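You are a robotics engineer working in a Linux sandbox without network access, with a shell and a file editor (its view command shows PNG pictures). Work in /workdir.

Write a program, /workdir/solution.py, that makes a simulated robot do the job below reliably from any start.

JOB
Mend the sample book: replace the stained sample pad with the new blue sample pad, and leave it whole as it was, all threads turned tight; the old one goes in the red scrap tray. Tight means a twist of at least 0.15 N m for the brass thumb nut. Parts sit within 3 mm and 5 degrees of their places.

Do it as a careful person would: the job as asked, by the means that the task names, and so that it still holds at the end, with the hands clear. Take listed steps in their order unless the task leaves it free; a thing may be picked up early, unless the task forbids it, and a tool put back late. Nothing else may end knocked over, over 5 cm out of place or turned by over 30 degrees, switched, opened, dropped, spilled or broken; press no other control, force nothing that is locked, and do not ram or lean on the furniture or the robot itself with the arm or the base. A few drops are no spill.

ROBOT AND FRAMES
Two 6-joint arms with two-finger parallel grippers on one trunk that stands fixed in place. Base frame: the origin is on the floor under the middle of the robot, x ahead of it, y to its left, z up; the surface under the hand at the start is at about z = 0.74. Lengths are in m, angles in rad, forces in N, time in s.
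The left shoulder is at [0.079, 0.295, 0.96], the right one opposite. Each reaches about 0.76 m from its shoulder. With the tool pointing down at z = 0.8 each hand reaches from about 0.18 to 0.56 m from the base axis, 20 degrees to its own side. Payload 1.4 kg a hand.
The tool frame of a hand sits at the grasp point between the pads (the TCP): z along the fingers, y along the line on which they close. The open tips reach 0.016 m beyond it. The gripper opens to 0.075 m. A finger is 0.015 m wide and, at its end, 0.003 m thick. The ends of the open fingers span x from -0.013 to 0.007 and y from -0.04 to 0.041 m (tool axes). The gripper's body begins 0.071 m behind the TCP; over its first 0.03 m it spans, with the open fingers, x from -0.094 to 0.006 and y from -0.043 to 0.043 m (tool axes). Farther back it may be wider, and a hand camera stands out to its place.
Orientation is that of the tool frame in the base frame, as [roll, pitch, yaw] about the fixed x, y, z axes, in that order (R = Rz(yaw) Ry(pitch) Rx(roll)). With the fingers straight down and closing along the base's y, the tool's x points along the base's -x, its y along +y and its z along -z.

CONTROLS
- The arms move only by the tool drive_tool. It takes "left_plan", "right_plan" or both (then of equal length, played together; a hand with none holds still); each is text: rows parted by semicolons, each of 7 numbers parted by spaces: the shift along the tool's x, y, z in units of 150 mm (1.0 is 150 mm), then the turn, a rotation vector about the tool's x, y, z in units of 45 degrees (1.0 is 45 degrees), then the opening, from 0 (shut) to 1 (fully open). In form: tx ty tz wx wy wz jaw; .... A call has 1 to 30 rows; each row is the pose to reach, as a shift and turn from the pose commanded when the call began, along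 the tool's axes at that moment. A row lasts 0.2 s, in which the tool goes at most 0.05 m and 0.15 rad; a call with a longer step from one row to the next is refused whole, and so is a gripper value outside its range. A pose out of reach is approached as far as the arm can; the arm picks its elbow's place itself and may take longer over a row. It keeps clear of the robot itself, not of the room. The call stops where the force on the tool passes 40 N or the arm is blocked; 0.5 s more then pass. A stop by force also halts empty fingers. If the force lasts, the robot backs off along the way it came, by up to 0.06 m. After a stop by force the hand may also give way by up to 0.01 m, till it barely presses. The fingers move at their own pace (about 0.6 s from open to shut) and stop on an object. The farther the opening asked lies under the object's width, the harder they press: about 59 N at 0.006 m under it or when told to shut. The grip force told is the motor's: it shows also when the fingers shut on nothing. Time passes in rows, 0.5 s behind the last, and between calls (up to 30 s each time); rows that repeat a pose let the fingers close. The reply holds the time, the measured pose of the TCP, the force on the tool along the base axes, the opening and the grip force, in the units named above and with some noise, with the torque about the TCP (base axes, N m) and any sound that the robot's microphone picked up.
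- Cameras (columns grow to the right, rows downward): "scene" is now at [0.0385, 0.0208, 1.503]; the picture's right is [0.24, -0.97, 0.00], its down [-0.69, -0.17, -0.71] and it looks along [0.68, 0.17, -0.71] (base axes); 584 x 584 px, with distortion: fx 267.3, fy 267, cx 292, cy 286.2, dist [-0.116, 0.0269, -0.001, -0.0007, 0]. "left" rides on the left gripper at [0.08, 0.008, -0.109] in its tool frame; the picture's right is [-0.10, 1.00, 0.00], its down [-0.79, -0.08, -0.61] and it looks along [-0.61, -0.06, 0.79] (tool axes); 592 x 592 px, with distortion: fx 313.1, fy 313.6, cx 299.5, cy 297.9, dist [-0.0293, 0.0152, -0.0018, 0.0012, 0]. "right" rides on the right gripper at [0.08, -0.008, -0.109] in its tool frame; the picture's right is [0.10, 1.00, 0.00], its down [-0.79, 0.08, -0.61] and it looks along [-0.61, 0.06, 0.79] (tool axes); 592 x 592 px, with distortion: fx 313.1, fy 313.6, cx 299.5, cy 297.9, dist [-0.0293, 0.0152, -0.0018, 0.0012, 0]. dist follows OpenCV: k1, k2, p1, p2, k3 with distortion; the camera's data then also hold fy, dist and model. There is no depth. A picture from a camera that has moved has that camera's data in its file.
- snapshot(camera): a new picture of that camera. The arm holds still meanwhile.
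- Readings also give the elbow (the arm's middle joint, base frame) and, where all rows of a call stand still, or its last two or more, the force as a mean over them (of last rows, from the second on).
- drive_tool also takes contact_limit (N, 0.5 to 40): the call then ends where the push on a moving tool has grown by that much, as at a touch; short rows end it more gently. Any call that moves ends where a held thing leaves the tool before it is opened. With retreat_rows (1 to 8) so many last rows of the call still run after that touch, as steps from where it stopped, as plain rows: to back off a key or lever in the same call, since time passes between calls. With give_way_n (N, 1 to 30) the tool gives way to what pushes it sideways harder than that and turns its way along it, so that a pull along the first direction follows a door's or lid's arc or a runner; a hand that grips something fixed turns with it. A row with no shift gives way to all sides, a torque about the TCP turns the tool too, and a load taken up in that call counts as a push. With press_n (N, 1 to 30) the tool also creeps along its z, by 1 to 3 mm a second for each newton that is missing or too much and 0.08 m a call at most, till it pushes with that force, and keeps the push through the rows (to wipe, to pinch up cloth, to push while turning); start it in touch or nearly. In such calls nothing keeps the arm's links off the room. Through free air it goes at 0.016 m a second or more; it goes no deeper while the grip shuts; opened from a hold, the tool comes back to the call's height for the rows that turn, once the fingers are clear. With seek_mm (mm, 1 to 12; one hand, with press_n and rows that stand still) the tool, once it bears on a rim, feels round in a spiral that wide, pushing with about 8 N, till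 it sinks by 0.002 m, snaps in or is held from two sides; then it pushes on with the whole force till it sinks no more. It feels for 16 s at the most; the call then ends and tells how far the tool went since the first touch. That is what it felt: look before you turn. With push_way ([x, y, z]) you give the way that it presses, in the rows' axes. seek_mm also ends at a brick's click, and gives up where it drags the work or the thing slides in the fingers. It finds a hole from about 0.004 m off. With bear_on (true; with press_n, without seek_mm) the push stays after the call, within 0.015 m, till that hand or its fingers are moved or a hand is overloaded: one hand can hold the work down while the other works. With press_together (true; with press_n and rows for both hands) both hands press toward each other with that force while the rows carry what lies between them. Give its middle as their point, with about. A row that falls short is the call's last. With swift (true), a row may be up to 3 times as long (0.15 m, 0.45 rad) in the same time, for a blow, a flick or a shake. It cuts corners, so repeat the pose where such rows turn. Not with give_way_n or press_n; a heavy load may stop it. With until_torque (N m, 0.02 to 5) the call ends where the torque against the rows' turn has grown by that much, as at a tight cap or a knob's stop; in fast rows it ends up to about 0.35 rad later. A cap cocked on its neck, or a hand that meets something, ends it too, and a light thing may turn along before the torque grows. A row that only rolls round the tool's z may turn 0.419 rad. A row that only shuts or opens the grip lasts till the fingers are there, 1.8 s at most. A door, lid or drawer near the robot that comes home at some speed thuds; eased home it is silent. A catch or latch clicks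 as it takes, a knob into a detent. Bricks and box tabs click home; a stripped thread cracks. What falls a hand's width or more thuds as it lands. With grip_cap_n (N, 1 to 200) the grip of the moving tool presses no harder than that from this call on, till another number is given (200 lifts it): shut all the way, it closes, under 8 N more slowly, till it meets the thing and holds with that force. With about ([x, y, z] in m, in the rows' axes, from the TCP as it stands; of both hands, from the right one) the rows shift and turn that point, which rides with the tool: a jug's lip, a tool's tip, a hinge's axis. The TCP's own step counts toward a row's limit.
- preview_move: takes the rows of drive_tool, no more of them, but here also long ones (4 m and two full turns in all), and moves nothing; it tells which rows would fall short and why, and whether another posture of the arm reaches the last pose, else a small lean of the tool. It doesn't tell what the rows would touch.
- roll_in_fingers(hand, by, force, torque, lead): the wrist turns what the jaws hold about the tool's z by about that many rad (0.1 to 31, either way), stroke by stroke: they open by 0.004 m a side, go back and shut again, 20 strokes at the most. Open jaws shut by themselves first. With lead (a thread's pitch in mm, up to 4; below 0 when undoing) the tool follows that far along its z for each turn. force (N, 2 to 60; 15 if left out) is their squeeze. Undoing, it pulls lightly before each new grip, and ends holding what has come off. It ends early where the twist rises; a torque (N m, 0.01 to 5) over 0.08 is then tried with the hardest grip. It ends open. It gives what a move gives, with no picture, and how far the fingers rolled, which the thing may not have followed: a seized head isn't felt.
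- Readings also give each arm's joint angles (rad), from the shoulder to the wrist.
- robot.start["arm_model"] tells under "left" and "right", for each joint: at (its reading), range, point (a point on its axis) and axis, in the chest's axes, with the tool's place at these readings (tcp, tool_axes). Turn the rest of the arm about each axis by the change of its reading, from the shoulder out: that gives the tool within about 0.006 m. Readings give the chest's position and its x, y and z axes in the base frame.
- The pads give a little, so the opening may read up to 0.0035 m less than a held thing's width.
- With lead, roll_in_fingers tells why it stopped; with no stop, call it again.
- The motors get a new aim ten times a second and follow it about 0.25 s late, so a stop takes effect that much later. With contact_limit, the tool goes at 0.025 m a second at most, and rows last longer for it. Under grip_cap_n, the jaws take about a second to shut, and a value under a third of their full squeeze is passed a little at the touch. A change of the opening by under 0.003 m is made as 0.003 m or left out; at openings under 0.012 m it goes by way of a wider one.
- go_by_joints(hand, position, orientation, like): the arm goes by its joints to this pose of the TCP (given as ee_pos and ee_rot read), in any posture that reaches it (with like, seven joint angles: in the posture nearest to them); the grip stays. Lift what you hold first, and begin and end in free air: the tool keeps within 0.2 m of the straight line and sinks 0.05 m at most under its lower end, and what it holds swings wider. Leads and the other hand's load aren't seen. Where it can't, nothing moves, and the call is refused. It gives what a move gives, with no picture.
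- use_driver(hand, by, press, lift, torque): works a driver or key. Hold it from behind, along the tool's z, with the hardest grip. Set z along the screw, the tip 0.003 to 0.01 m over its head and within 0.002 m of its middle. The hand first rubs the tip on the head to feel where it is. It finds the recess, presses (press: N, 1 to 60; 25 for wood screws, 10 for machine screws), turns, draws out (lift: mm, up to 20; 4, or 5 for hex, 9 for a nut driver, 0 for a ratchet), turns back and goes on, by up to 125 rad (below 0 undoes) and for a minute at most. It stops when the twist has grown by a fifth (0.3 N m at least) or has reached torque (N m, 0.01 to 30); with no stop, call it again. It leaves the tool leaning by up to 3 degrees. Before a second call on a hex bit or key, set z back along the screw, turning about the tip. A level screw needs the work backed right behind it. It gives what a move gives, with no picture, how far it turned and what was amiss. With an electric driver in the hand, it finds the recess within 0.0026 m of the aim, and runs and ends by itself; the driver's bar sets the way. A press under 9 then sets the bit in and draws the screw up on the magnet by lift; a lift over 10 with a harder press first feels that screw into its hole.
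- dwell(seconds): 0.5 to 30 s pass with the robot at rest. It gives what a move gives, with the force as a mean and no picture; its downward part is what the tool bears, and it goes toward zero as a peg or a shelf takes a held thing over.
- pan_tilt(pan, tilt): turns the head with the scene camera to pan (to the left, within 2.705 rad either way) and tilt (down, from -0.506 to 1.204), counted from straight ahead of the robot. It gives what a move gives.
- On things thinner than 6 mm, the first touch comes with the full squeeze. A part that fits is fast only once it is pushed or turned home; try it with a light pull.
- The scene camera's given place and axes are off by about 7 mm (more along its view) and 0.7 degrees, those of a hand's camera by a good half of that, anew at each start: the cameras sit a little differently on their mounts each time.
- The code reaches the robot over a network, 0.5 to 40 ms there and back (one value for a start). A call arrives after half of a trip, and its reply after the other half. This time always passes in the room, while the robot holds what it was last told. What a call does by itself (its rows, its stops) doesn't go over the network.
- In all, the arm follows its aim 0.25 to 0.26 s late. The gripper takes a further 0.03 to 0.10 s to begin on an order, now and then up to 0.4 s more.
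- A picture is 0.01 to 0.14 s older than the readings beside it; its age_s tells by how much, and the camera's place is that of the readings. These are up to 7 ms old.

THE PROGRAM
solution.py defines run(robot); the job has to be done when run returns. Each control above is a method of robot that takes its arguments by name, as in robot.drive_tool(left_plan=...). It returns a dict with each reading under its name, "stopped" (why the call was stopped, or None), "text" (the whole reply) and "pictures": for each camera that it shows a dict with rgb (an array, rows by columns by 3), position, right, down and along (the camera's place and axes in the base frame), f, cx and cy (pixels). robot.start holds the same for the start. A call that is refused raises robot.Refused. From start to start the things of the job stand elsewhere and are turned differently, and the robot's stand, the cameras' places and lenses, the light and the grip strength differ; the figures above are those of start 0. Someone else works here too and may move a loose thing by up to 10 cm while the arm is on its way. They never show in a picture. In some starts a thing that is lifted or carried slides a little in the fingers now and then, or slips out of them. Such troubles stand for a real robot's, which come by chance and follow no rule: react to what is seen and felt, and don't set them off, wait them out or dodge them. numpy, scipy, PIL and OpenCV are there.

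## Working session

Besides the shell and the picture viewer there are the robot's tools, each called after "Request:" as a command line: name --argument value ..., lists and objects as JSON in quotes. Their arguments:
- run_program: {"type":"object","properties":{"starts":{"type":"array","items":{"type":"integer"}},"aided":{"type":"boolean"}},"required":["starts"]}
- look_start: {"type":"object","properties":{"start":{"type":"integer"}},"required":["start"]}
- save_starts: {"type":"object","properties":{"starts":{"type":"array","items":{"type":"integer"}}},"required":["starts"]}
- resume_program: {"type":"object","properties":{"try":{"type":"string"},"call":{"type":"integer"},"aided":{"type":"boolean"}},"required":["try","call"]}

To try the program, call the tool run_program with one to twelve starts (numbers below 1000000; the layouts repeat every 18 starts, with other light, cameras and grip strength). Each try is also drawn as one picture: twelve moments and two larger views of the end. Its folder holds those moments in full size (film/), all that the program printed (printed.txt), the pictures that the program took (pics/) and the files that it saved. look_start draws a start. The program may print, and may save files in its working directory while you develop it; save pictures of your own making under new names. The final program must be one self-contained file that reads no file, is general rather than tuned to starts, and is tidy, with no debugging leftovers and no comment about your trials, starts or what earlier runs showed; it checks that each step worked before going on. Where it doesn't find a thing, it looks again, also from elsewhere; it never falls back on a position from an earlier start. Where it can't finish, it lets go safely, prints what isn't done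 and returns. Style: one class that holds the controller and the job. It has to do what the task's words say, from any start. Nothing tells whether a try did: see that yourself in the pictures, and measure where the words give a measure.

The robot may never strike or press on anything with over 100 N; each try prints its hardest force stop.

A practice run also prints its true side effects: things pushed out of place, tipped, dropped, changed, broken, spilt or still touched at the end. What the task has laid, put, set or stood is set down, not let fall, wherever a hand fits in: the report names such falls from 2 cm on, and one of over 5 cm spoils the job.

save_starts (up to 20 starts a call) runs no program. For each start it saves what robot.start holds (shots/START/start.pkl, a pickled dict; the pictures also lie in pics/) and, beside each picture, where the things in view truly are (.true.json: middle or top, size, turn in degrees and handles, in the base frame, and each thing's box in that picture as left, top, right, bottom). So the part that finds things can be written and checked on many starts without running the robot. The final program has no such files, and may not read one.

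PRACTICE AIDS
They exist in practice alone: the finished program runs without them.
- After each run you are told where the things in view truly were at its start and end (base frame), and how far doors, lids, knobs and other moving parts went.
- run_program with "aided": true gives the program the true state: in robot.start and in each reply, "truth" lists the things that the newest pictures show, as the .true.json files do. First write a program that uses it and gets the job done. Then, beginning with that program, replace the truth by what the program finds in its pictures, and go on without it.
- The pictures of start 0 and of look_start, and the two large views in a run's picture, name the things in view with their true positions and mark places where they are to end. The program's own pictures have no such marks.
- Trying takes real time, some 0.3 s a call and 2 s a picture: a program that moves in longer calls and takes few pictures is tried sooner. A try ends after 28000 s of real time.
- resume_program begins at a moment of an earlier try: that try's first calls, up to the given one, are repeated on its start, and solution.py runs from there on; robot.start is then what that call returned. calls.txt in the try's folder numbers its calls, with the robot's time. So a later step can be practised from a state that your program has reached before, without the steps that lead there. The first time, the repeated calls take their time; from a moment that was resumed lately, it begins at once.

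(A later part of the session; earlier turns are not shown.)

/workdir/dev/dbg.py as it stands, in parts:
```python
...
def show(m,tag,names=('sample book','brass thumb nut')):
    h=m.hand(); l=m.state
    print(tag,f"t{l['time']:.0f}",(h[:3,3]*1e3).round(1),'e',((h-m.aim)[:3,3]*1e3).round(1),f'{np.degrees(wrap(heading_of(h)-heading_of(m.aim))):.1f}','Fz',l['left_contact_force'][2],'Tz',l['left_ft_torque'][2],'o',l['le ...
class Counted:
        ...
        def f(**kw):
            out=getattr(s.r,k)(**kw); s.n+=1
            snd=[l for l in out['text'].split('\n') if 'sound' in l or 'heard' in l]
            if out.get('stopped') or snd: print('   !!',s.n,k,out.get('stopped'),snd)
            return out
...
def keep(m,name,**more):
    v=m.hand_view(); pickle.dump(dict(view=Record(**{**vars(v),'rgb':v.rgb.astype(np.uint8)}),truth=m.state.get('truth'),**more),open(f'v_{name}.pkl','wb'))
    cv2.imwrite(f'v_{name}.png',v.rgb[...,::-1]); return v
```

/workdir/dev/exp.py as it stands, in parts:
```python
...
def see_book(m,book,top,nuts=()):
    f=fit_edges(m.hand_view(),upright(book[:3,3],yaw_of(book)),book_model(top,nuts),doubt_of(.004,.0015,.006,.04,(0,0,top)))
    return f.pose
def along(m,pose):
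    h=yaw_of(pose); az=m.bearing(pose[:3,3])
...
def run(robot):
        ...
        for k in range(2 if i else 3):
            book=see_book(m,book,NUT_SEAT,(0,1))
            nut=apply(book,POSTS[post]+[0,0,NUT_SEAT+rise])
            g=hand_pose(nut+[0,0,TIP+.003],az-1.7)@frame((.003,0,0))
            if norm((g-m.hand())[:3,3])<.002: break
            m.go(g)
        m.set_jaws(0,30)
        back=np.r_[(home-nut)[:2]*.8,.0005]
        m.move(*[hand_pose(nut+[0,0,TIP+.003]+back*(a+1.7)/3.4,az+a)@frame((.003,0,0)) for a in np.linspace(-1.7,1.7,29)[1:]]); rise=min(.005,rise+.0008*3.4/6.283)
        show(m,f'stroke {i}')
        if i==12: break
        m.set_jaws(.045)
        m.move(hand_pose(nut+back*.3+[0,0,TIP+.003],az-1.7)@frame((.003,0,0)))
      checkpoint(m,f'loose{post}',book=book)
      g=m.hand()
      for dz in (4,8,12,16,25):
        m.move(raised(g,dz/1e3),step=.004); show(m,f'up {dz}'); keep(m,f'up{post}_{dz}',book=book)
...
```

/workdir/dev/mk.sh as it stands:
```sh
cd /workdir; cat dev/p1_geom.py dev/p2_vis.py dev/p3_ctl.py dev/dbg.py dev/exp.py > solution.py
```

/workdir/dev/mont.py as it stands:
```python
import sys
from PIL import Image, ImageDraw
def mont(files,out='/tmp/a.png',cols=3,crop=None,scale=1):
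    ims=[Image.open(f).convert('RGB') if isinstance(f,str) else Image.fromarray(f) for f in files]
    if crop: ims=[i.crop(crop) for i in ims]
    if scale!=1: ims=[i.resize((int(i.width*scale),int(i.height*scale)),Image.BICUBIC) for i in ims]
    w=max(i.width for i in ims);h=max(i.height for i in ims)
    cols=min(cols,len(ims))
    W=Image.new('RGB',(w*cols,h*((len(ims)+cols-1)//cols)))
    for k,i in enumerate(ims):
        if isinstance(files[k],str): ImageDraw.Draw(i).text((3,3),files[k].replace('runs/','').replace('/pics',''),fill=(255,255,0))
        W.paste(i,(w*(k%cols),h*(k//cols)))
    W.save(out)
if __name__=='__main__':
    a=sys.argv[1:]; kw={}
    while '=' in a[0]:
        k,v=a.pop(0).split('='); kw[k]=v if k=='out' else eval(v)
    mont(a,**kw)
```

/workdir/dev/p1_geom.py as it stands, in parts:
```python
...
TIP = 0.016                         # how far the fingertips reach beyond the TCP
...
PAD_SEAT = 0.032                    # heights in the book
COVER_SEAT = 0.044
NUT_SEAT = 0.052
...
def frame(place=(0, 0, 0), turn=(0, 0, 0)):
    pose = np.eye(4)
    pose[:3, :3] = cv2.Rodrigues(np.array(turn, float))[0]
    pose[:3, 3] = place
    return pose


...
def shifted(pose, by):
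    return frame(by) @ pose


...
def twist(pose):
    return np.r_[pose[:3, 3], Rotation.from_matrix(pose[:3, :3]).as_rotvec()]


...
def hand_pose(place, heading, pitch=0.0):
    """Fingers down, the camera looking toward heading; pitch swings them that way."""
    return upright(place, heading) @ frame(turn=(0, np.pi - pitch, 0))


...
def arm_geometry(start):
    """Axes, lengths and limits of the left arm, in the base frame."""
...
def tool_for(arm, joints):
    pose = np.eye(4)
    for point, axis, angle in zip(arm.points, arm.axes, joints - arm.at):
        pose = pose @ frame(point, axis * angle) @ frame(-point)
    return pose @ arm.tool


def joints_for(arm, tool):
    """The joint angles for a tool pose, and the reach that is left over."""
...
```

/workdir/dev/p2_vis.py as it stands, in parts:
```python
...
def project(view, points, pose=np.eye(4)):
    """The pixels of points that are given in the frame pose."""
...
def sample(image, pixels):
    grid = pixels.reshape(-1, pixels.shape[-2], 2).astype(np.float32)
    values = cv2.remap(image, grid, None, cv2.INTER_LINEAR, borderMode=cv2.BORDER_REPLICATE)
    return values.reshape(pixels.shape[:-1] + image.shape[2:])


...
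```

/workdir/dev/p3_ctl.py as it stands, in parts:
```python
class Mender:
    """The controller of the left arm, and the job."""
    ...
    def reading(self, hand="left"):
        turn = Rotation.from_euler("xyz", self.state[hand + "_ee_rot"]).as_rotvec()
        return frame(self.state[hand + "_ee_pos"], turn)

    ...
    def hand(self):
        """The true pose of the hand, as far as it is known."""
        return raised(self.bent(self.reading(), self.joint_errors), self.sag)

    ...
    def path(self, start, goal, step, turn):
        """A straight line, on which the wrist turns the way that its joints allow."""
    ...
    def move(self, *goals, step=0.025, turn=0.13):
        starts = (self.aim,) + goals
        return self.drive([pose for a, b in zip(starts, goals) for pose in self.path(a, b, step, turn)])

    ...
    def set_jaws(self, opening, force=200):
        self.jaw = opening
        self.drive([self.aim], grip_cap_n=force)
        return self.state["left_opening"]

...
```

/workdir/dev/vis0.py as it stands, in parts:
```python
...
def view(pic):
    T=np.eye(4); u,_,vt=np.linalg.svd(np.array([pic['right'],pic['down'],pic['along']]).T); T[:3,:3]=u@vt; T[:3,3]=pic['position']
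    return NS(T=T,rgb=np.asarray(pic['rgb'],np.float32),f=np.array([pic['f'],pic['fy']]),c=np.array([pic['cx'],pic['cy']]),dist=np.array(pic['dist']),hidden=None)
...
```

View /tmp/a.png

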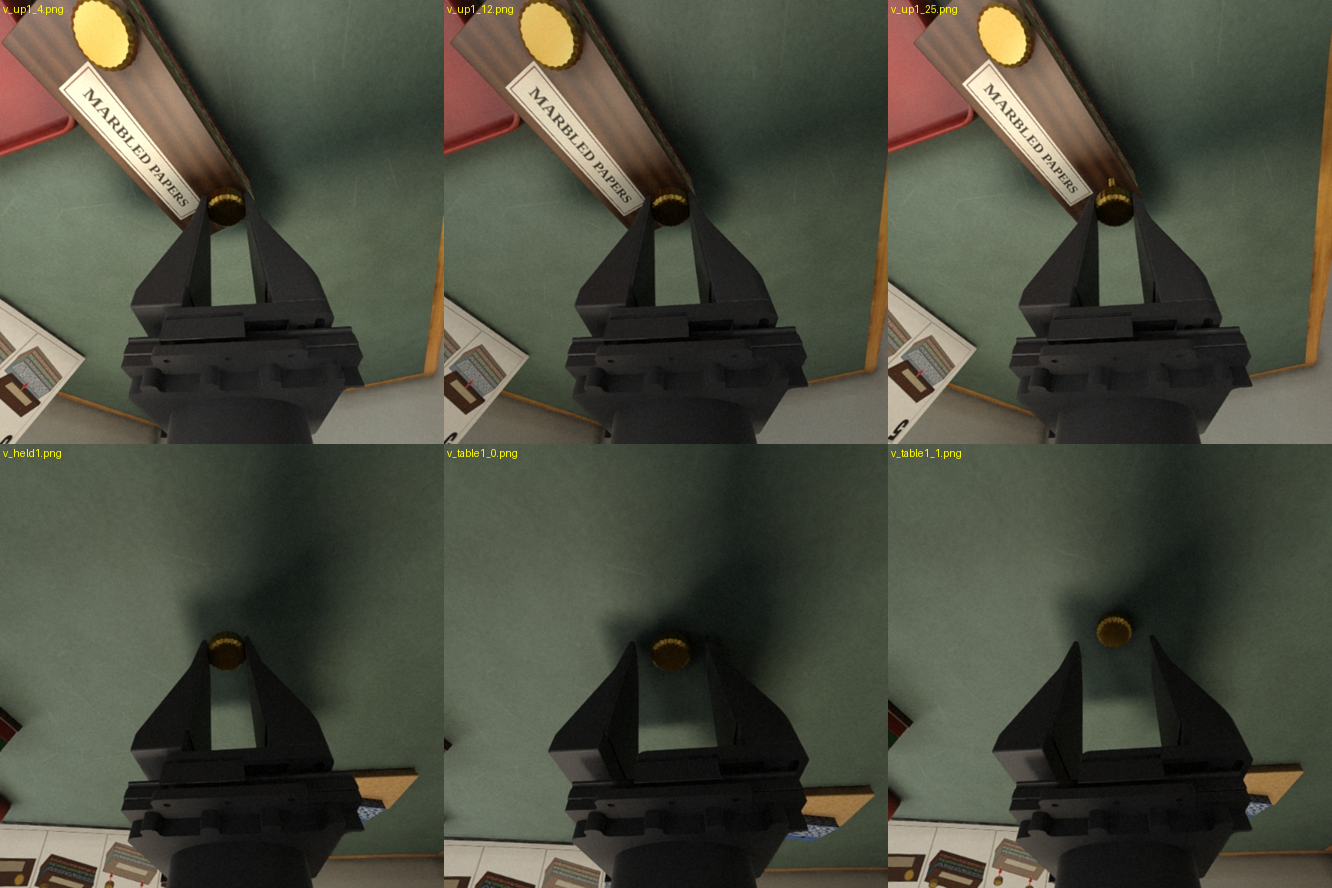

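```bash
cd /workdir && python - <<'EOF'
s=open('dev/dbg.py').read()
s=s.replace("cv2.imwrite(f'v_{name}.png',v.rgb[...,::-1])","cv2.imwrite(f'v_{name}.png',v.rgb[...,::-1].astype(np.uint8))")
s+='''_drive=Mender.drive; _lag=open('lag.txt','w',buffering=1)
def drive(m,path,**o):
    ok=_drive(m,path,**o); l=m.state
    print(*np.r_[m.robot.n,joints_for(m.arm,m.sent)[0],joints_for(m.arm,m.reading())[0],l['left_contact_force'],l['left_ft_torque'],l['left_joint angles']].round(5),file=_lag); return ok
Mender.drive=drive
'''
open('dev/dbg.py','w').write(s)
s=open('dev/exp.py').read()
s=s.replace("""        m.move(*[hand_pose(nut+[0,0,TIP+.003]+back*(a+1.7)/3.4,az+a)@frame((.003,0,0)) for a in np.linspace(-1.7,1.7,29)[1:]])""",
"""        if i==0:
            m.set_jaws(0,60); push=-.018*np.array([.5*np.cos(az),.5*np.sin(az),1])
            m.move(shifted(g,push),step=.005); show(m,'press')
            for a in np.linspace(-1.7,-1.1,7)[1:]:
                m.move(hand_pose(nut+[0,0,TIP+.003]+push,az+a)@frame((.003,0,0))); show(m,'break')
            m.move(shifted(m.aim,-push),step=.005); m.set_jaws(0,30)
        m.move(*[hand_pose(nut+[0,0,TIP+.003]+back*(a+1.7)/3.4,az+a)@frame((.003,0,0)) for a in np.linspace(-1.7,1.7,29)[(1 if i else 6):]])""")
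s=s.replace("    return f.pose\n","    assert f.share>.3\n    return f.pose\n")
open('dev/exp.py','w').write(s)
EOF
sh dev/mk.sh
```

```text
(no output)
```

Request:
run_program --starts '[10]' --aided true

```text
start 10: the program ran to its end; ended at 615 s after 431 calls; force stops 0; side effects: none; picture: runs/012_start10/film.png
truly, at the start (base frame, m): sample book middle [0.421, 0.186, 0.77], turned -100.0 degrees; red sample pad middle [0.421, 0.186, 0.754], turned -100.0 degrees; green sample pad middle [0.421, 0.186, 0.766], turned -100.0 degrees; blue sample pad middle [0.588, 0.508, 0.758], turned -109.0 degrees; front cover middle [0.421, 0.186, 0.788], turned -100.0 degrees; brass thumb nut middle [0.446, 0.232, 0.799], turned -100.0 degrees; brass thumb nut middle [0.428, 0.134, 0.799], turned -100.0 degrees; stained sample pad middle [0.421, 0.186, 0.778], turned -100.0 degrees; scrap tray top [0.481, -0.068, 0.744], turned -100.0 degrees; red scrap tray middle [0.481, -0.068, 0.755], turned -100.0 degrees; spare pad board middle [0.569, 0.51, 0.746], turned -92.0 degrees
truly, at the end (base frame, m): sample book middle [0.361, 0.183, 0.77], turned -108.0 degrees; red sample pad middle [0.362, 0.183, 0.754], turned -108.0 degrees; green sample pad middle [0.362, 0.183, 0.766], turned -108.0 degrees; front cover middle [0.42, 0.372, 0.744], turned -80.0 degrees; brass thumb nut middle [0.3, 0.321, 0.747], turned 158.0 degrees; brass thumb nut middle [0.302, 0.391, 0.747], turned -176.0 degrees; stained sample pad middle [0.301, 0.03, 0.746], turned -138.0 degrees; scrap tray top [0.481, -0.068, 0.744], turned -100.0 degrees; red scrap tray middle [0.481, -0.068, 0.755], turned -100.0 degrees; sample book leaflet middle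 [0.779, 0.123, 0.873], turned -104.0 degrees
```

```bash
cd /workdir && cut -c1-210 runs/012_start10/log.txt | grep -v "stroke [1-9] \|fit0[0-4]\|^up [48]" | head -70; cd runs/012_start10; python ../../dev/mont.py cols=4 scale=0.7 'crop=(60,0,540,420)' v_cover_above.png v_cover_at.png v_cover_up.png v_cover_held.png v_old_above.png v_old_at.png v_old_up.png v_old_held.png v_cover_table.png v_old_table.png v_open.png
```

```text
calib 6 [ 0.03 -1.33  1.53 -1.4   0.44  1.31] [0.0001 0.0019 0.0006 0.0024] 19.313950566092476
gripped t30 [420.6 186.6 788.8] e [0.8 1.2 0.7] -0.1 Fz -0.3 Tz -0.01 o 0.0573 36.1   sampl [421, 186, 770] -100 0 | brass [446, 232, 799] -100 0 | brass [428, 134, 799] -100 0
lifted t32 [413.7 189.4 791.2] e [ -7.    3.2 -13.7] -0.1 Fz -7.2 Tz 0.03 o 0.0573 36.0   sampl [414, 188, 772] -100 2 | brass [439, 234, 800] -100 2 | brass [422, 136, 800] -100 2
over t32 [374.9 192.6 793.7] e [ -5.1   2.6 -11.3] 0.3 Fz -8.2 Tz 0.0 o 0.0573 35.8   sampl [374, 192, 775] -109 2 | brass [407, 234, 802] -109 2 | brass [374, 139, 804] -109 2
down t34 [375.8 191.  789.1] e [-4.2  1.   1.1] 0.3 Fz 1.2 Tz 0.0 o 0.0573 36.4   sampl [376, 189, 771] -109 1 | brass [408, 231, 799] -109 1 | brass [375, 136, 800] -109 1
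press t47 [373.2 139.7 809.5] e [ 7.8 -4.6 16.9] -0.0 Fz 8.3 Tz 0.05 o 0.0235 52.1   sampl [375, 189, 770] -110 0 | brass [407, 231, 799] -110 0 | brass [373, 136, 799] -110 0
break t48 [373.2 140.6 809.6] e [ 8.  -3.9 16.9] -1.0 Fz 8.5 Tz -0.12 o 0.0235 52.0   sampl [375, 189, 770] -110 0 | brass [407, 231, 799] -110 0 | brass [373, 136, 799] -105 0
break t49 [373.1 141.4 809.4] e [ 8.3 -3.3 16.7] -1.1 Fz 9.5 Tz -0.12 o 0.0235 51.6   sampl [375, 189, 770] -110 0 | brass [407, 231, 799] -110 0 | brass [373, 137, 799] -100 0
break t50 [373.  141.3 809.3] e [ 8.4 -3.4 16.7] -1.1 Fz 9.8 Tz -0.13 o 0.0235 52.0   sampl [375, 189, 770] -110 0 | brass [407, 231, 799] -110 0 | brass [373, 137, 799] -94 0
break t51 [372.6 141.5 809.4] e [ 8.3 -3.3 16.7] -1.1 Fz 10.1 Tz -0.13 o 0.0235 51.8   sampl [375, 189, 770] -110 0 | brass [406, 231, 799] -110 0 | brass [373, 137, 799] -88 0
break t51 [372.5 141.5 809.6] e [ 8.5 -3.4 16.9] -1.4 Fz 6.9 Tz -0.08 o 0.0235 51.8   sampl [375, 189, 770] -110 0 | brass [406, 231, 799] -110 0 | brass [373, 137, 799] -83 0
break t52 [372.5 141.4 809.4] e [ 8.8 -3.5 16.8] -1.6 Fz 8.1 Tz -0.07 o 0.0235 52.0   sampl [375, 189, 770] -110 0 | brass [406, 231, 799] -110 0 | brass [373, 137, 799] -77 0
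stroke 0 t60 [371.7 135.7 810.5] e [ 2.2  1.9 -0.7] -0.0 Fz 0.4 Tz 0.01 o 0.0235 32.7   sampl [374, 188, 770] -110 0 | brass [406, 230, 799] -109 0 | brass [372, 136, 799] 84 0
stroke 10 t250 [364.6 136.2 815.2] e [-3.   3.2 -0.4] -0.4 Fz -1.5 Tz -0.1 o 0.0238 30.4   sampl [368, 186, 770] -112 0 | brass [401, 227, 799] -112 0 | brass [364, 134, 804] -135 0
stroke 11 t272 [362.9 135.7 814.6] e [-4.5  2.5 -1.2] -0.1 Fz -4.0 Tz 0.02 o 0.0235 31.2   sampl [367, 187, 770] -113 0 | brass [401, 227, 799] -112 0 | brass [363, 134, 804] 58 1
stroke 12 t291 [363.3 135.  819.2] e [-3.8  1.8  2.5] -0.6 Fz 2.4 Tz -0.03 o 0.0238 31.5   sampl [367, 186, 770] -112 0 | brass [401, 226, 799] -112 0 | brass [363, 134, 804] -107 1
CHECKPOINT loose1 196
up 12 t295 [362.  135.4 827.2] e [-1.3  0.5 -4. ] 0.0 Fz -1.7 Tz -0.04 o 0.0238 31.1   sampl [367, 186, 770] -112 0 | brass [401, 226, 799] -112 0 | brass [363, 134, 812] -107 2
up 16 t296 [362.5 135.8 831.5] e [-0.8  0.9 -3.8] 0.0 Fz -2.6 Tz -0.01 o 0.0238 31.0   sampl [367, 186, 770] -112 0 | brass [401, 226, 799] -112 0 | brass [363, 134, 816] -107 2
up 25 t297 [362.5 136.  840.5] e [-0.8  1.1 -3.8] 0.0 Fz -1.5 Tz 0.0 o 0.0238 31.2   sampl [367, 186, 770] -112 0 | brass [401, 226, 799] -112 0 | brass [363, 134, 825] -107 2
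down t303 [301.3 390.5 762.3] e [1.3 0.5 8.3] 0.0 Fz 8.2 Tz 0.02 o 0.0238 31.1   sampl [367, 186, 770] -112 0 | brass [401, 226, 799] -112 0 | brass [303, 391, 747] -176 0
left t305 [298.5 388.6 789.2] e [-1.5 -1.4 -0.8] 0.1 Fz -2.6 Tz -0.04 o 0.0447 0.0   sampl [367, 186, 770] -112 0 | brass [401, 226, 799] -112 0 | brass [302, 391, 747] -176 0
press t315 [399.  228.8 808.9] e [ 8.5 -2.3 16.4] -0.1 Fz 10.2 Tz 0.08 o 0.0238 52.4   sampl [367, 186, 770] -112 0 | brass [400, 227, 799] -112 0 | brass [302, 391, 747] -176 0
break t316 [398.6 229.1 809. ] e [ 8.4 -2.1 16.5] -1.3 Fz 8.2 Tz -0.12 o 0.0238 52.7   sampl [367, 187, 770] -112 0 | brass [400, 227, 799] -108 0 | brass [302, 391, 747] -176 0
break t316 [398.5 229.  808.9] e [ 8.6 -2.2 16.4] -1.6 Fz 8.9 Tz -0.21 o 0.0238 52.2   sampl [367, 187, 770] -112 0 | brass [400, 227, 799] -103 0 | brass [302, 391, 747] -176 0
break t317 [398.5 228.9 809.1] e [ 8.9 -2.4 16.6] -1.4 Fz 8.7 Tz -0.09 o 0.024 52.8   sampl [367, 187, 770] -112 0 | brass [400, 227, 799] -97 0 | brass [302, 391, 747] -176 0
break t318 [398.9 229.3 809.3] e [ 9.6 -2.  16.8] -1.4 Fz 9.0 Tz -0.2 o 0.0238 53.1   sampl [367, 187, 770] -112 0 | brass [400, 227, 799] -91 0 | brass [302, 391, 747] -176 0
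break t319 [398.8 229.2 809. ] e [ 9.8 -2.1 16.5] -1.4 Fz 9.7 Tz -0.13 o 0.0238 53.0   sampl [367, 187, 770] -112 0 | brass [400, 228, 799] -85 0 | brass [302, 391, 747] -176 0
break t319 [399.  229.4 809.4] e [10.3 -1.8 16.9] -1.2 Fz 7.9 Tz -0.12 o 0.024 52.5   sampl [367, 187, 770] -112 0 | brass [400, 228, 799] -79 0 | brass [302, 391, 747] -176 0
stroke 0 t328 [398.  229.6 809.7] e [ 0.6  5.4 -1.3] -0.2 Fz 1.2 Tz -0.07 o 0.0238 32.2   sampl [366, 187, 770] -111 0 | brass [399, 228, 799] 82 0 | brass [302, 391, 747] -176 0
    fit050 book share 0.74 n 30 at [362.  183.6 739.9] -110.1 moved [ 0.6  0.2 -0.1] [-0.2 -0.2  0.1]
    fit051 book share 0.80 n 32 at [361.1 183.4 739.6] -109.2 moved [ 0.5 -0.8 -0.3] [-0.4 -0.3  0.8]
    fit052 book share 0.79 n 31 at [361.4 184.8 739.9] -109.0 moved [-1.4 -0.2  0.3] [-0.4 -0.3  0.2]
    fit053 book share 0.80 n 32 at [360.8 183.5 740.2] -108.8 moved [ 1.5 -0.2  0.3] [-0.3 -0.2  0.2]
    fit054 book share 0.76 n 30 at [360.5 183.8 739.7] -108.6 moved [-0.3 -0.4 -0.6] [-0.3 -0.2  0.2]
    fit055 book share 0.80 n 32 at [361.4 183.5 740. ] -108.5 moved [0.1 1.  0.4] [-0.3 -0.4  0.1]
    fit056 book share 0.77 n 31 at [361.1 182.8 739.7] -108.6 moved [ 0.8  0.  -0.3] [-0.3 -0.2 -0. ]
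    fit057 book share 0.75 n 30 at [361.5 182.1 739.7] -108.7 moved [ 0.5  0.5 -0. ] [-0.2 -0.  -0.1]
    fit058 book share 0.79 n 31 at [361.  182.3 739.6] -108.3 moved [-0.1 -0.5 -0.1] [-0.3 -0.1  0.4]
stroke 10 t517 [393.2 225.8 817. ] e [-2.8  1.9  1.7] -0.5 Fz 1.0 Tz -0.09 o 0.0235 25.9   sampl [363, 183, 770] -108 0 | brass [393, 226, 804] -143 0 | brass [302, 391, 747] -176 0
    fit059 book share 0.83 n 33 at [361.5 182.  740. ] -108.2 moved [0.1 0.6 0.5] [-0.2 -0.2  0.1]
    fit060 book share 0.81 n 32 at [360.6 182.1 740. ] -108.1 moved [ 0.2 -0.9 -0.1] [-0.1 -0.2  0.2]
stroke 11 t535 [392.9 226.  817. ] e [-3.   2.1  0.9] -0.6 Fz -0.5 Tz 0.02 o 0.024 26.5   sampl [362, 183, 770] -108 0 | brass [393, 225, 804] 50 1 | brass [302, 391, 747] -176 0
    fit061 book share 0.84 n 34 at [360.2 182.2 739.9] -108.1 moved [ 0.  -0.5 -0. ] [-0.3 -0.2 -0.1]
    fit062 book share 0.85 n 34 at [360.7 182.3 739.7] -108.0 moved [-0.2  0.5 -0.3] [-0.2 -0.1  0.1]
stroke 12 t553 [392.2 226.3 815.7] e [-3.7  2.4 -0.3] -0.2 Fz -0.2 Tz -0.02 o 0.0235 31.5   sampl [362, 183, 770] -107 0 | brass [392, 225, 804] -117 1 | brass [302, 391, 747] -176 0
CHECKPOINT loose0 368
up 12 t557 [389.3 226.7 823.5] e [-2.4  1.  -4.3] 0.1 Fz -1.5 Tz 0.02 o 0.0235 31.4   sampl [362, 183, 770] -107 0 | brass [391, 226, 812] -117 1 | brass [302, 391, 747] -176 0
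up 16 t558 [390.8 226.1 827.4] e [-0.9  0.4 -4.4] 0.0 Fz -2.4 Tz 0.02 o 0.0235 30.8   sampl [362, 183, 770] -107 0 | brass [392, 226, 815] -117 1 | brass [302, 391, 747] -176 0
up 25 t559 [389.4 227.1 836.5] e [-2.4  1.4 -4.2] 0.1 Fz -2.7 Tz 0.04 o 0.0235 31.7   sampl [362, 183, 770] -107 0 | brass [391, 226, 825] -117 1 | brass [302, 391, 747] -176 0
down t565 [299.1 321.  758.7] e [-0.9  1.   4.7] 0.3 Fz 5.0 Tz 0.01 o 0.0235 30.6   sampl [362, 183, 770] -107 0 | brass [301, 321, 747] 158 0 | brass [302, 391, 747] -176 0
left t568 [297.8 320.1 788.4] e [-2.2  0.1 -1.6] 0.2 Fz -3.0 Tz 0.04 o 0.0445 0.1   sampl [362, 183, 770] -107 0 | brass [300, 321, 747] 158 0 | brass [302, 391, 747] -176 0
CHECKPOINT nuts 386
    fit063 book share 0.83 n 55 at [360.9 182.3 738.7] -107.9 moved [-0.1  0.2 -0.9] [-0.1 -0.   0.1]
    fit064 book share 0.84 n 48 at [360.6 182.4 739.6] -107.9 moved [ 0.  -0.3  0.9] [-0.1 -0.  -0. ]
gripped t578 [360.1 181.3 798.6] e [ 0.7 -0.1  0.2] -0.1 Fz 0.0 Tz 0.1 o 0.0573 25.2   sampl [362, 183, 770] -108 0 | green [362, 183, 766] -108 0 | front [362, 183, 788] -108 0 | stain [362, 183, 778] -108 0
up 5 t579 [359.4 182.1 799.7] e [-0.7  0.8 -3.9] 0.2 Fz -1.9 Tz 0.0 o 0.0573 25.4   sampl [362, 183, 770] -108 0 | green [362, 183, 766] -108 0 | front [361, 184, 789] -108 0 | stain [362, 183, 778] -108 0
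up 10 t580 [359.  182.3 805.2] e [-1.   1.  -3.4] 0.2 Fz -2.2 Tz 0.01 o 0.0573 26.0   sampl [362, 183, 770] -108 0 | green [362, 183, 766] -108 0 | front [361, 184, 794] -108 0 | stain [362, 183, 778] -108 0
up 20 t581 [358.6 182.3 815.3] e [-1.4  1.  -3.3] 0.1 Fz -2.6 Tz -0.01 o 0.0573 25.6   sampl [361, 183, 770] -108 0 | green [362, 183, 766] -108 0 | front [361, 184, 805] -108 0 | stain [362, 183, 778] -108 0
up 30 t582 [359.5 182.2 824.8] e [-0.6  0.9 -3.8] 0.2 Fz -3.1 Tz 0.02 o 0.0573 25.9   sampl [361, 183, 770] -108 0 | green [362, 183, 766] -108 0 | front [361, 183, 814] -108 0 | stain [362, 183, 778] -108 0
down t588 [420.  368.9 757.8] e [-0.  -1.1  7.1] -0.2 Fz 4.1 Tz -0.01 o 0.0573 25.2   sampl [361, 183, 770] -108 0 | green [362, 183, 766] -108 0 | front [420, 372, 747] -80 0 | stain [362, 183, 778] -108 0
left t592 [418.4 369.1 800.7] e [-1.6 -0.9 -4. ] -0.3 Fz -2.6 Tz -0.02 o 0.075 0.0   sampl [361, 183, 770] -108 0 | green [362, 183, 766] -108 0 | front [420, 372, 744] -80 0 | stain [362, 183, 778] -108 0
    fit065 book share 0.88 n 39 at [360.1 182.8 739.5] -107.7 moved [-0.2 -0.5 -0.1] [-0.1  0.   0.2]
    fit066 book share 0.90 n 32 at [360.4 182.6 740.3] -107.8 moved [0.  0.3 0.7] [-0.   0.1 -0. ]
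gripped t598 [360.9 183.1 789.6] e [ 1.3  1.3 -0. ] 0.1 Fz 0.7 Tz -0.07 o 0.0555 25.9   sampl [361, 183, 770] -108 0 | green [362, 183, 766] -108 0 | front [420, 372, 744] -80 0 | stain [362, 183, 778] -108 0
up 5 t599 [359.6 184.3 790.1] e [-1.3  1.2 -4.4] -0.0 Fz -1.7 Tz -0.02 o 0.0555 26.0   sampl [361, 183, 770] -108 0 | green [362, 183, 766] -108 0 | front [420, 372, 744] -80 0 | stain [361, 183, 778] -108 0
up 10 t600 [359.6 184.7 794.4] e [-1.3  1.6 -5.2] -0.0 Fz -2.9 Tz 0.02 o 0.0555 25.7   sampl [361, 183, 770] -108 0 | green [362, 183, 766] -108 0 | front [420, 372, 744] -80 0 | stain [361, 183, 783] -108 0
up 20 t602 [358.9 184.4 805. ] e [-2.   1.3 -4.6] -0.0 Fz -2.7 Tz -0.01 o 0.0555 26.1   sampl [361, 183, 770] -108 0 | green [362, 183, 766] -108 0 | front [420, 372, 744] -80 0 | stain [361, 184, 794] -108 0
up 30 t603 [359.5 184.9 814.3] e [-1.4  1.8 -5.3] -0.0 Fz -2.9 Tz 0.0 o 0.0555 25.4   sampl [361, 183, 770] -108 0 | green [362, 183, 766] -108 0 | front [420, 372, 744] -80 0 | stain [361, 184, 803] -108 0
down t609 [300.4  30.4 759.9] e [0.4 0.4 6.3] 0.2 Fz 4.8 Tz -0.06 o 0.0555 25.4   sampl [361, 183, 770] -108 0 | green [362, 183, 766] -108 0 | front [420, 372, 744] -80 0 | stain [301, 30, 746] -138 0
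```

View /tmp/a.png

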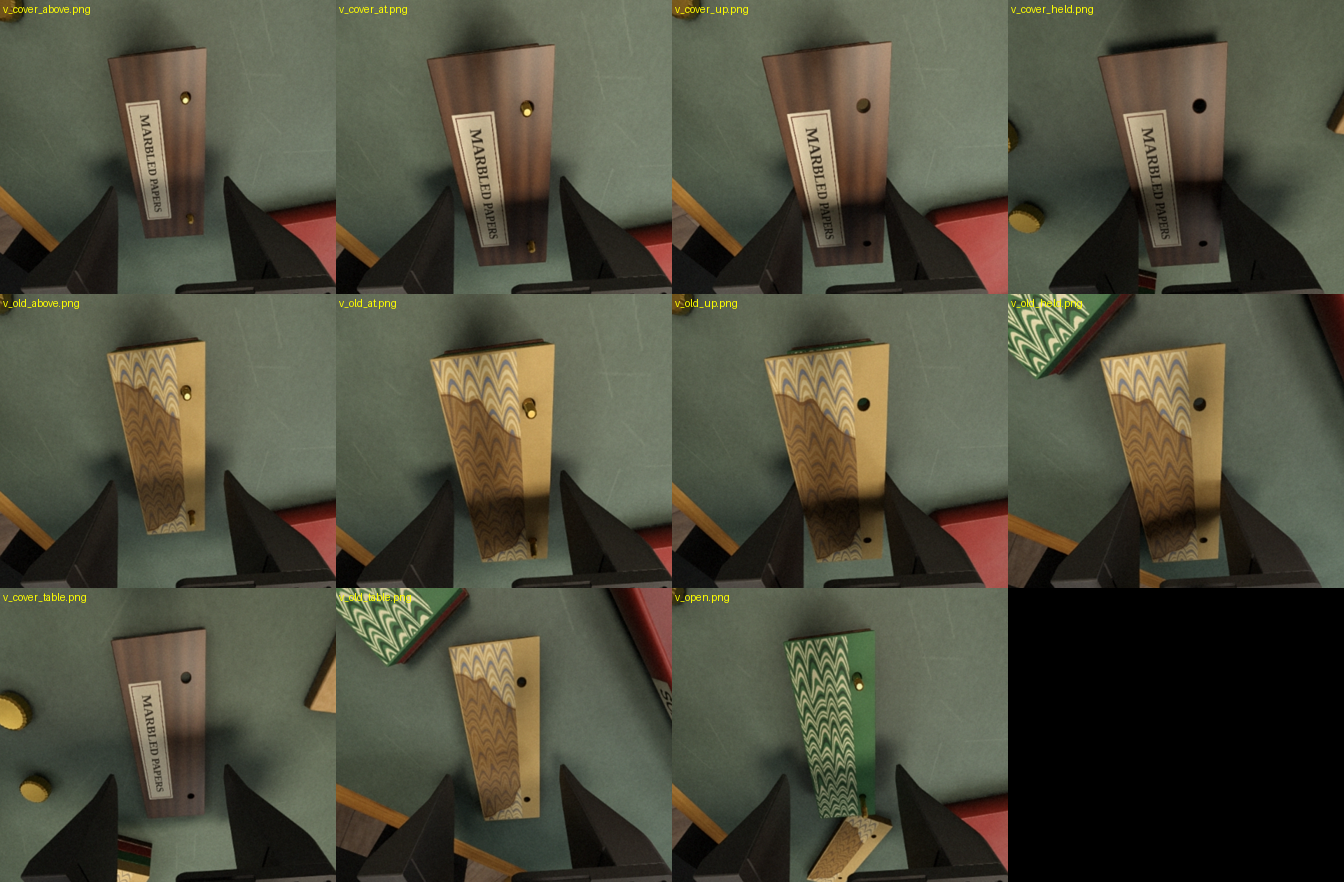

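```bash
cd /workdir && cat > dev/lib.py <<'EOF'
import sys,pickle,glob,json,os,re; sys.path.insert(0,'/workdir/dev')
exec(open('/workdir/dev/p1_geom.py').read()+open('/workdir/dev/p2_vis.py').read())
from mont import mont
np.set_printoptions(precision=3,suppress=True,linewidth=200)
def load(fn):
    d=pickle.load(open(fn,'rb'))
    if 'view' in d: d['view'].rgb=d['view'].rgb.astype(np.float32)
    return d
def ortho(view,pose,hx,hy,res=.0002,z=0):
    x,y=np.meshgrid(np.arange(-hx,hx,res),np.arange(hy,-hy,-res))
    return sample(view.rgb,project(view,np.stack([x,y,0*x+z],-1),pose)).clip(0,255).astype(np.uint8)
EOF
cat > dev/t8.py <<'EOF'
from lib import *
arm=arm_geometry(pickle.load(open('shots/10/start.pkl','rb')))
L=np.loadtxt('runs/012_start10/lag.txt'); 
def jac(q):
    T=tool_for(arm,q); J=[]
    for e in np.eye(6)*1e-6:
        U=tool_for(arm,q+e); J.append(np.r_[(U-T)[:3,3],twist(U@inv(T))[3:]]/1e-6)
    return np.array(J).T
dq=L[:,7:13]-L[:,1:7]; tau=np.array([jac(l[7:13]).T@l[13:19] for l in L])
for j in range(6):
    k,b=np.polyfit(dq[:,j],tau[:,j],1); print(j,'K',k.round(1),b.round(3),'res',np.std(tau[:,j]-k*dq[:,j]).round(3),'dq mrad pct',np.percentile(dq[:,j]*1e3,[2,10,25,50,75,90,98]),'tau',np.percentile(tau[:,j],[10,50,90]))
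print(np.c_[L[:,0],dq*1e3,L[:,13:16]][(abs(L[:,15])>4)].round(1))
print(jac(L[20,7:13]))
ims=[]
for n,z in(('cover_at',NUT_SEAT),('old_at',COVER_SEAT),('open',PAD_SEAT)):
    d=load(f'runs/012_start10/v_{n}.pkl'); ims.append(ortho(d['view'],d['book'],.08,.034,z=z))
    if n!='open':
        e=load(f'runs/012_start10/v_{n[:-2]}held.pkl'); ims.append(ortho(e['view'],e['view'].hand@inv(d['view'].hand)@d['book'],.08,.034,z=z))
mont(ims,cols=2)
EOF
python dev/t8.py
```

```text
0 K 13.4 0.01 res 0.267 dq mrad pct [-7.338 -5.77  -3.57  -1.54   0.23   2.375  6.029] tau [-0.319 -0.017  0.316]
1 K 49.6 -0.135 res 0.588 dq mrad pct [-37.518 -10.57   -2.393   2.73    5.685   8.515  12.433] tau [-0.939 -0.033  0.692]
2 K 61.5 -0.241 res 1.162 dq mrad pct [-20.803  -9.035  -3.475   0.285   4.11    7.24   12.501] tau [-1.961 -0.166  1.185]
3 K 1.2 -0.144 res 0.804 dq mrad pct [-11.919  -8.42   -4.325   0.06    8.453  19.63   31.508] tau [-1.185 -0.109  0.879]
4 K 3.7 0.017 res 0.121 dq mrad pct [-5.666 -2.685 -0.77   1.27   3.705 12.43  20.231] tau [-0.129  0.018  0.179]
5 K -2.3 -0.03 res 0.15 dq mrad pct [-17.482 -10.465  -4.86   -1.255   1.383   3.235   6.079] tau [-0.208 -0.019  0.149]
[[ 21.   -0.8  26.9  19.7 -16.6  -1.7  -2.5  -0.8   1.3  -7.2]
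 [ 22.   -9.6  31.3   3.2  -3.2 -18.8  -4.3   8.   -2.7  -8.2]
 [ 25.    0.5   6.5   2.9  -1.7  -4.4  -2.2  -0.1   0.   -4.1]
 [ 40.    5.1 -31.9 -29.3  31.6  14.4   5.    7.2  -5.1   8.3]
 [ 41.    5.8 -40.3 -14.9  17.3  19.5 -11.5  -0.7   1.5   8.5]
 [ 42.    5.5 -41.3 -11.3  13.3  22.5 -13.8   0.4  -0.4   9.5]
 [ 43.    6.  -35.5 -20.3  22.8  23.1 -13.3  -4.4   4.3   9.8]
 [ 44.    5.2 -39.3 -15.1  17.5  20.8 -15.1  -4.4   1.9  10.1]
 [ 45.    4.9 -41.3 -13.1  15.2  19.4 -20.3  -1.7   0.1   6.9]
 [ 46.    5.9 -38.7 -16.5  18.   20.5 -22.3  -1.6  -0.4   8.1]
 [209.    2.4 -23.9 -10.4  33.3   5.3   3.2  -3.2  -1.4   8.2]
 [221.    5.2 -27.4 -35.5  40.4  14.6   4.    3.5  -2.   10.2]
 [222.    7.5 -32.5 -26.3  33.1  19.9 -14.9  -2.7   0.6   8.2]
 [223.    7.5 -38.3 -16.7  21.   18.7 -20.9  -5.1  -0.8   8.9]
 [224.    7.6 -37.2 -19.2  22.2  18.3 -17.8  -2.4  -0.4   8.7]
 [225.    7.  -36.1 -21.9  23.   20.2 -17.3   4.1  -3.1   9. ]
 [226.    5.6 -34.4 -23.9  24.2  16.1 -19.7  -4.1  -0.4   9.7]
 [227.    6.1 -34.8 -24.6  22.8  19.4 -15.2   5.8  -3.3   7.9]
 [381.   -0.9 -14.7  -3.7  22.8   6.3   3.8  -2.1  -0.3   5. ]
 [387.   -6.7  -6.2  -2.7   4.2  -2.3   2.1  -1.    0.5   4.1]
 [404.    4.7 -19.2  -1.6  20.2   3.6   1.2  -1.4  -1.1   4.1]
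 [424.   -3.6 -17.7  -2.2  18.6  -4.3   0.7  -0.4   0.7   4.8]]
[[-0.162 -0.126 -0.318 -0.199  0.094 -0.035]
 [-0.313  0.086  0.216  0.135  0.137  0.026]
 [ 0.    -0.33  -0.204  0.003  0.042  0.001]
 [ 0.     0.562  0.562  0.562  0.827  0.021]
 [-0.     0.827  0.827  0.827 -0.562 -0.002]
 [-1.     0.     0.     0.    -0.019  1.   ]]
```

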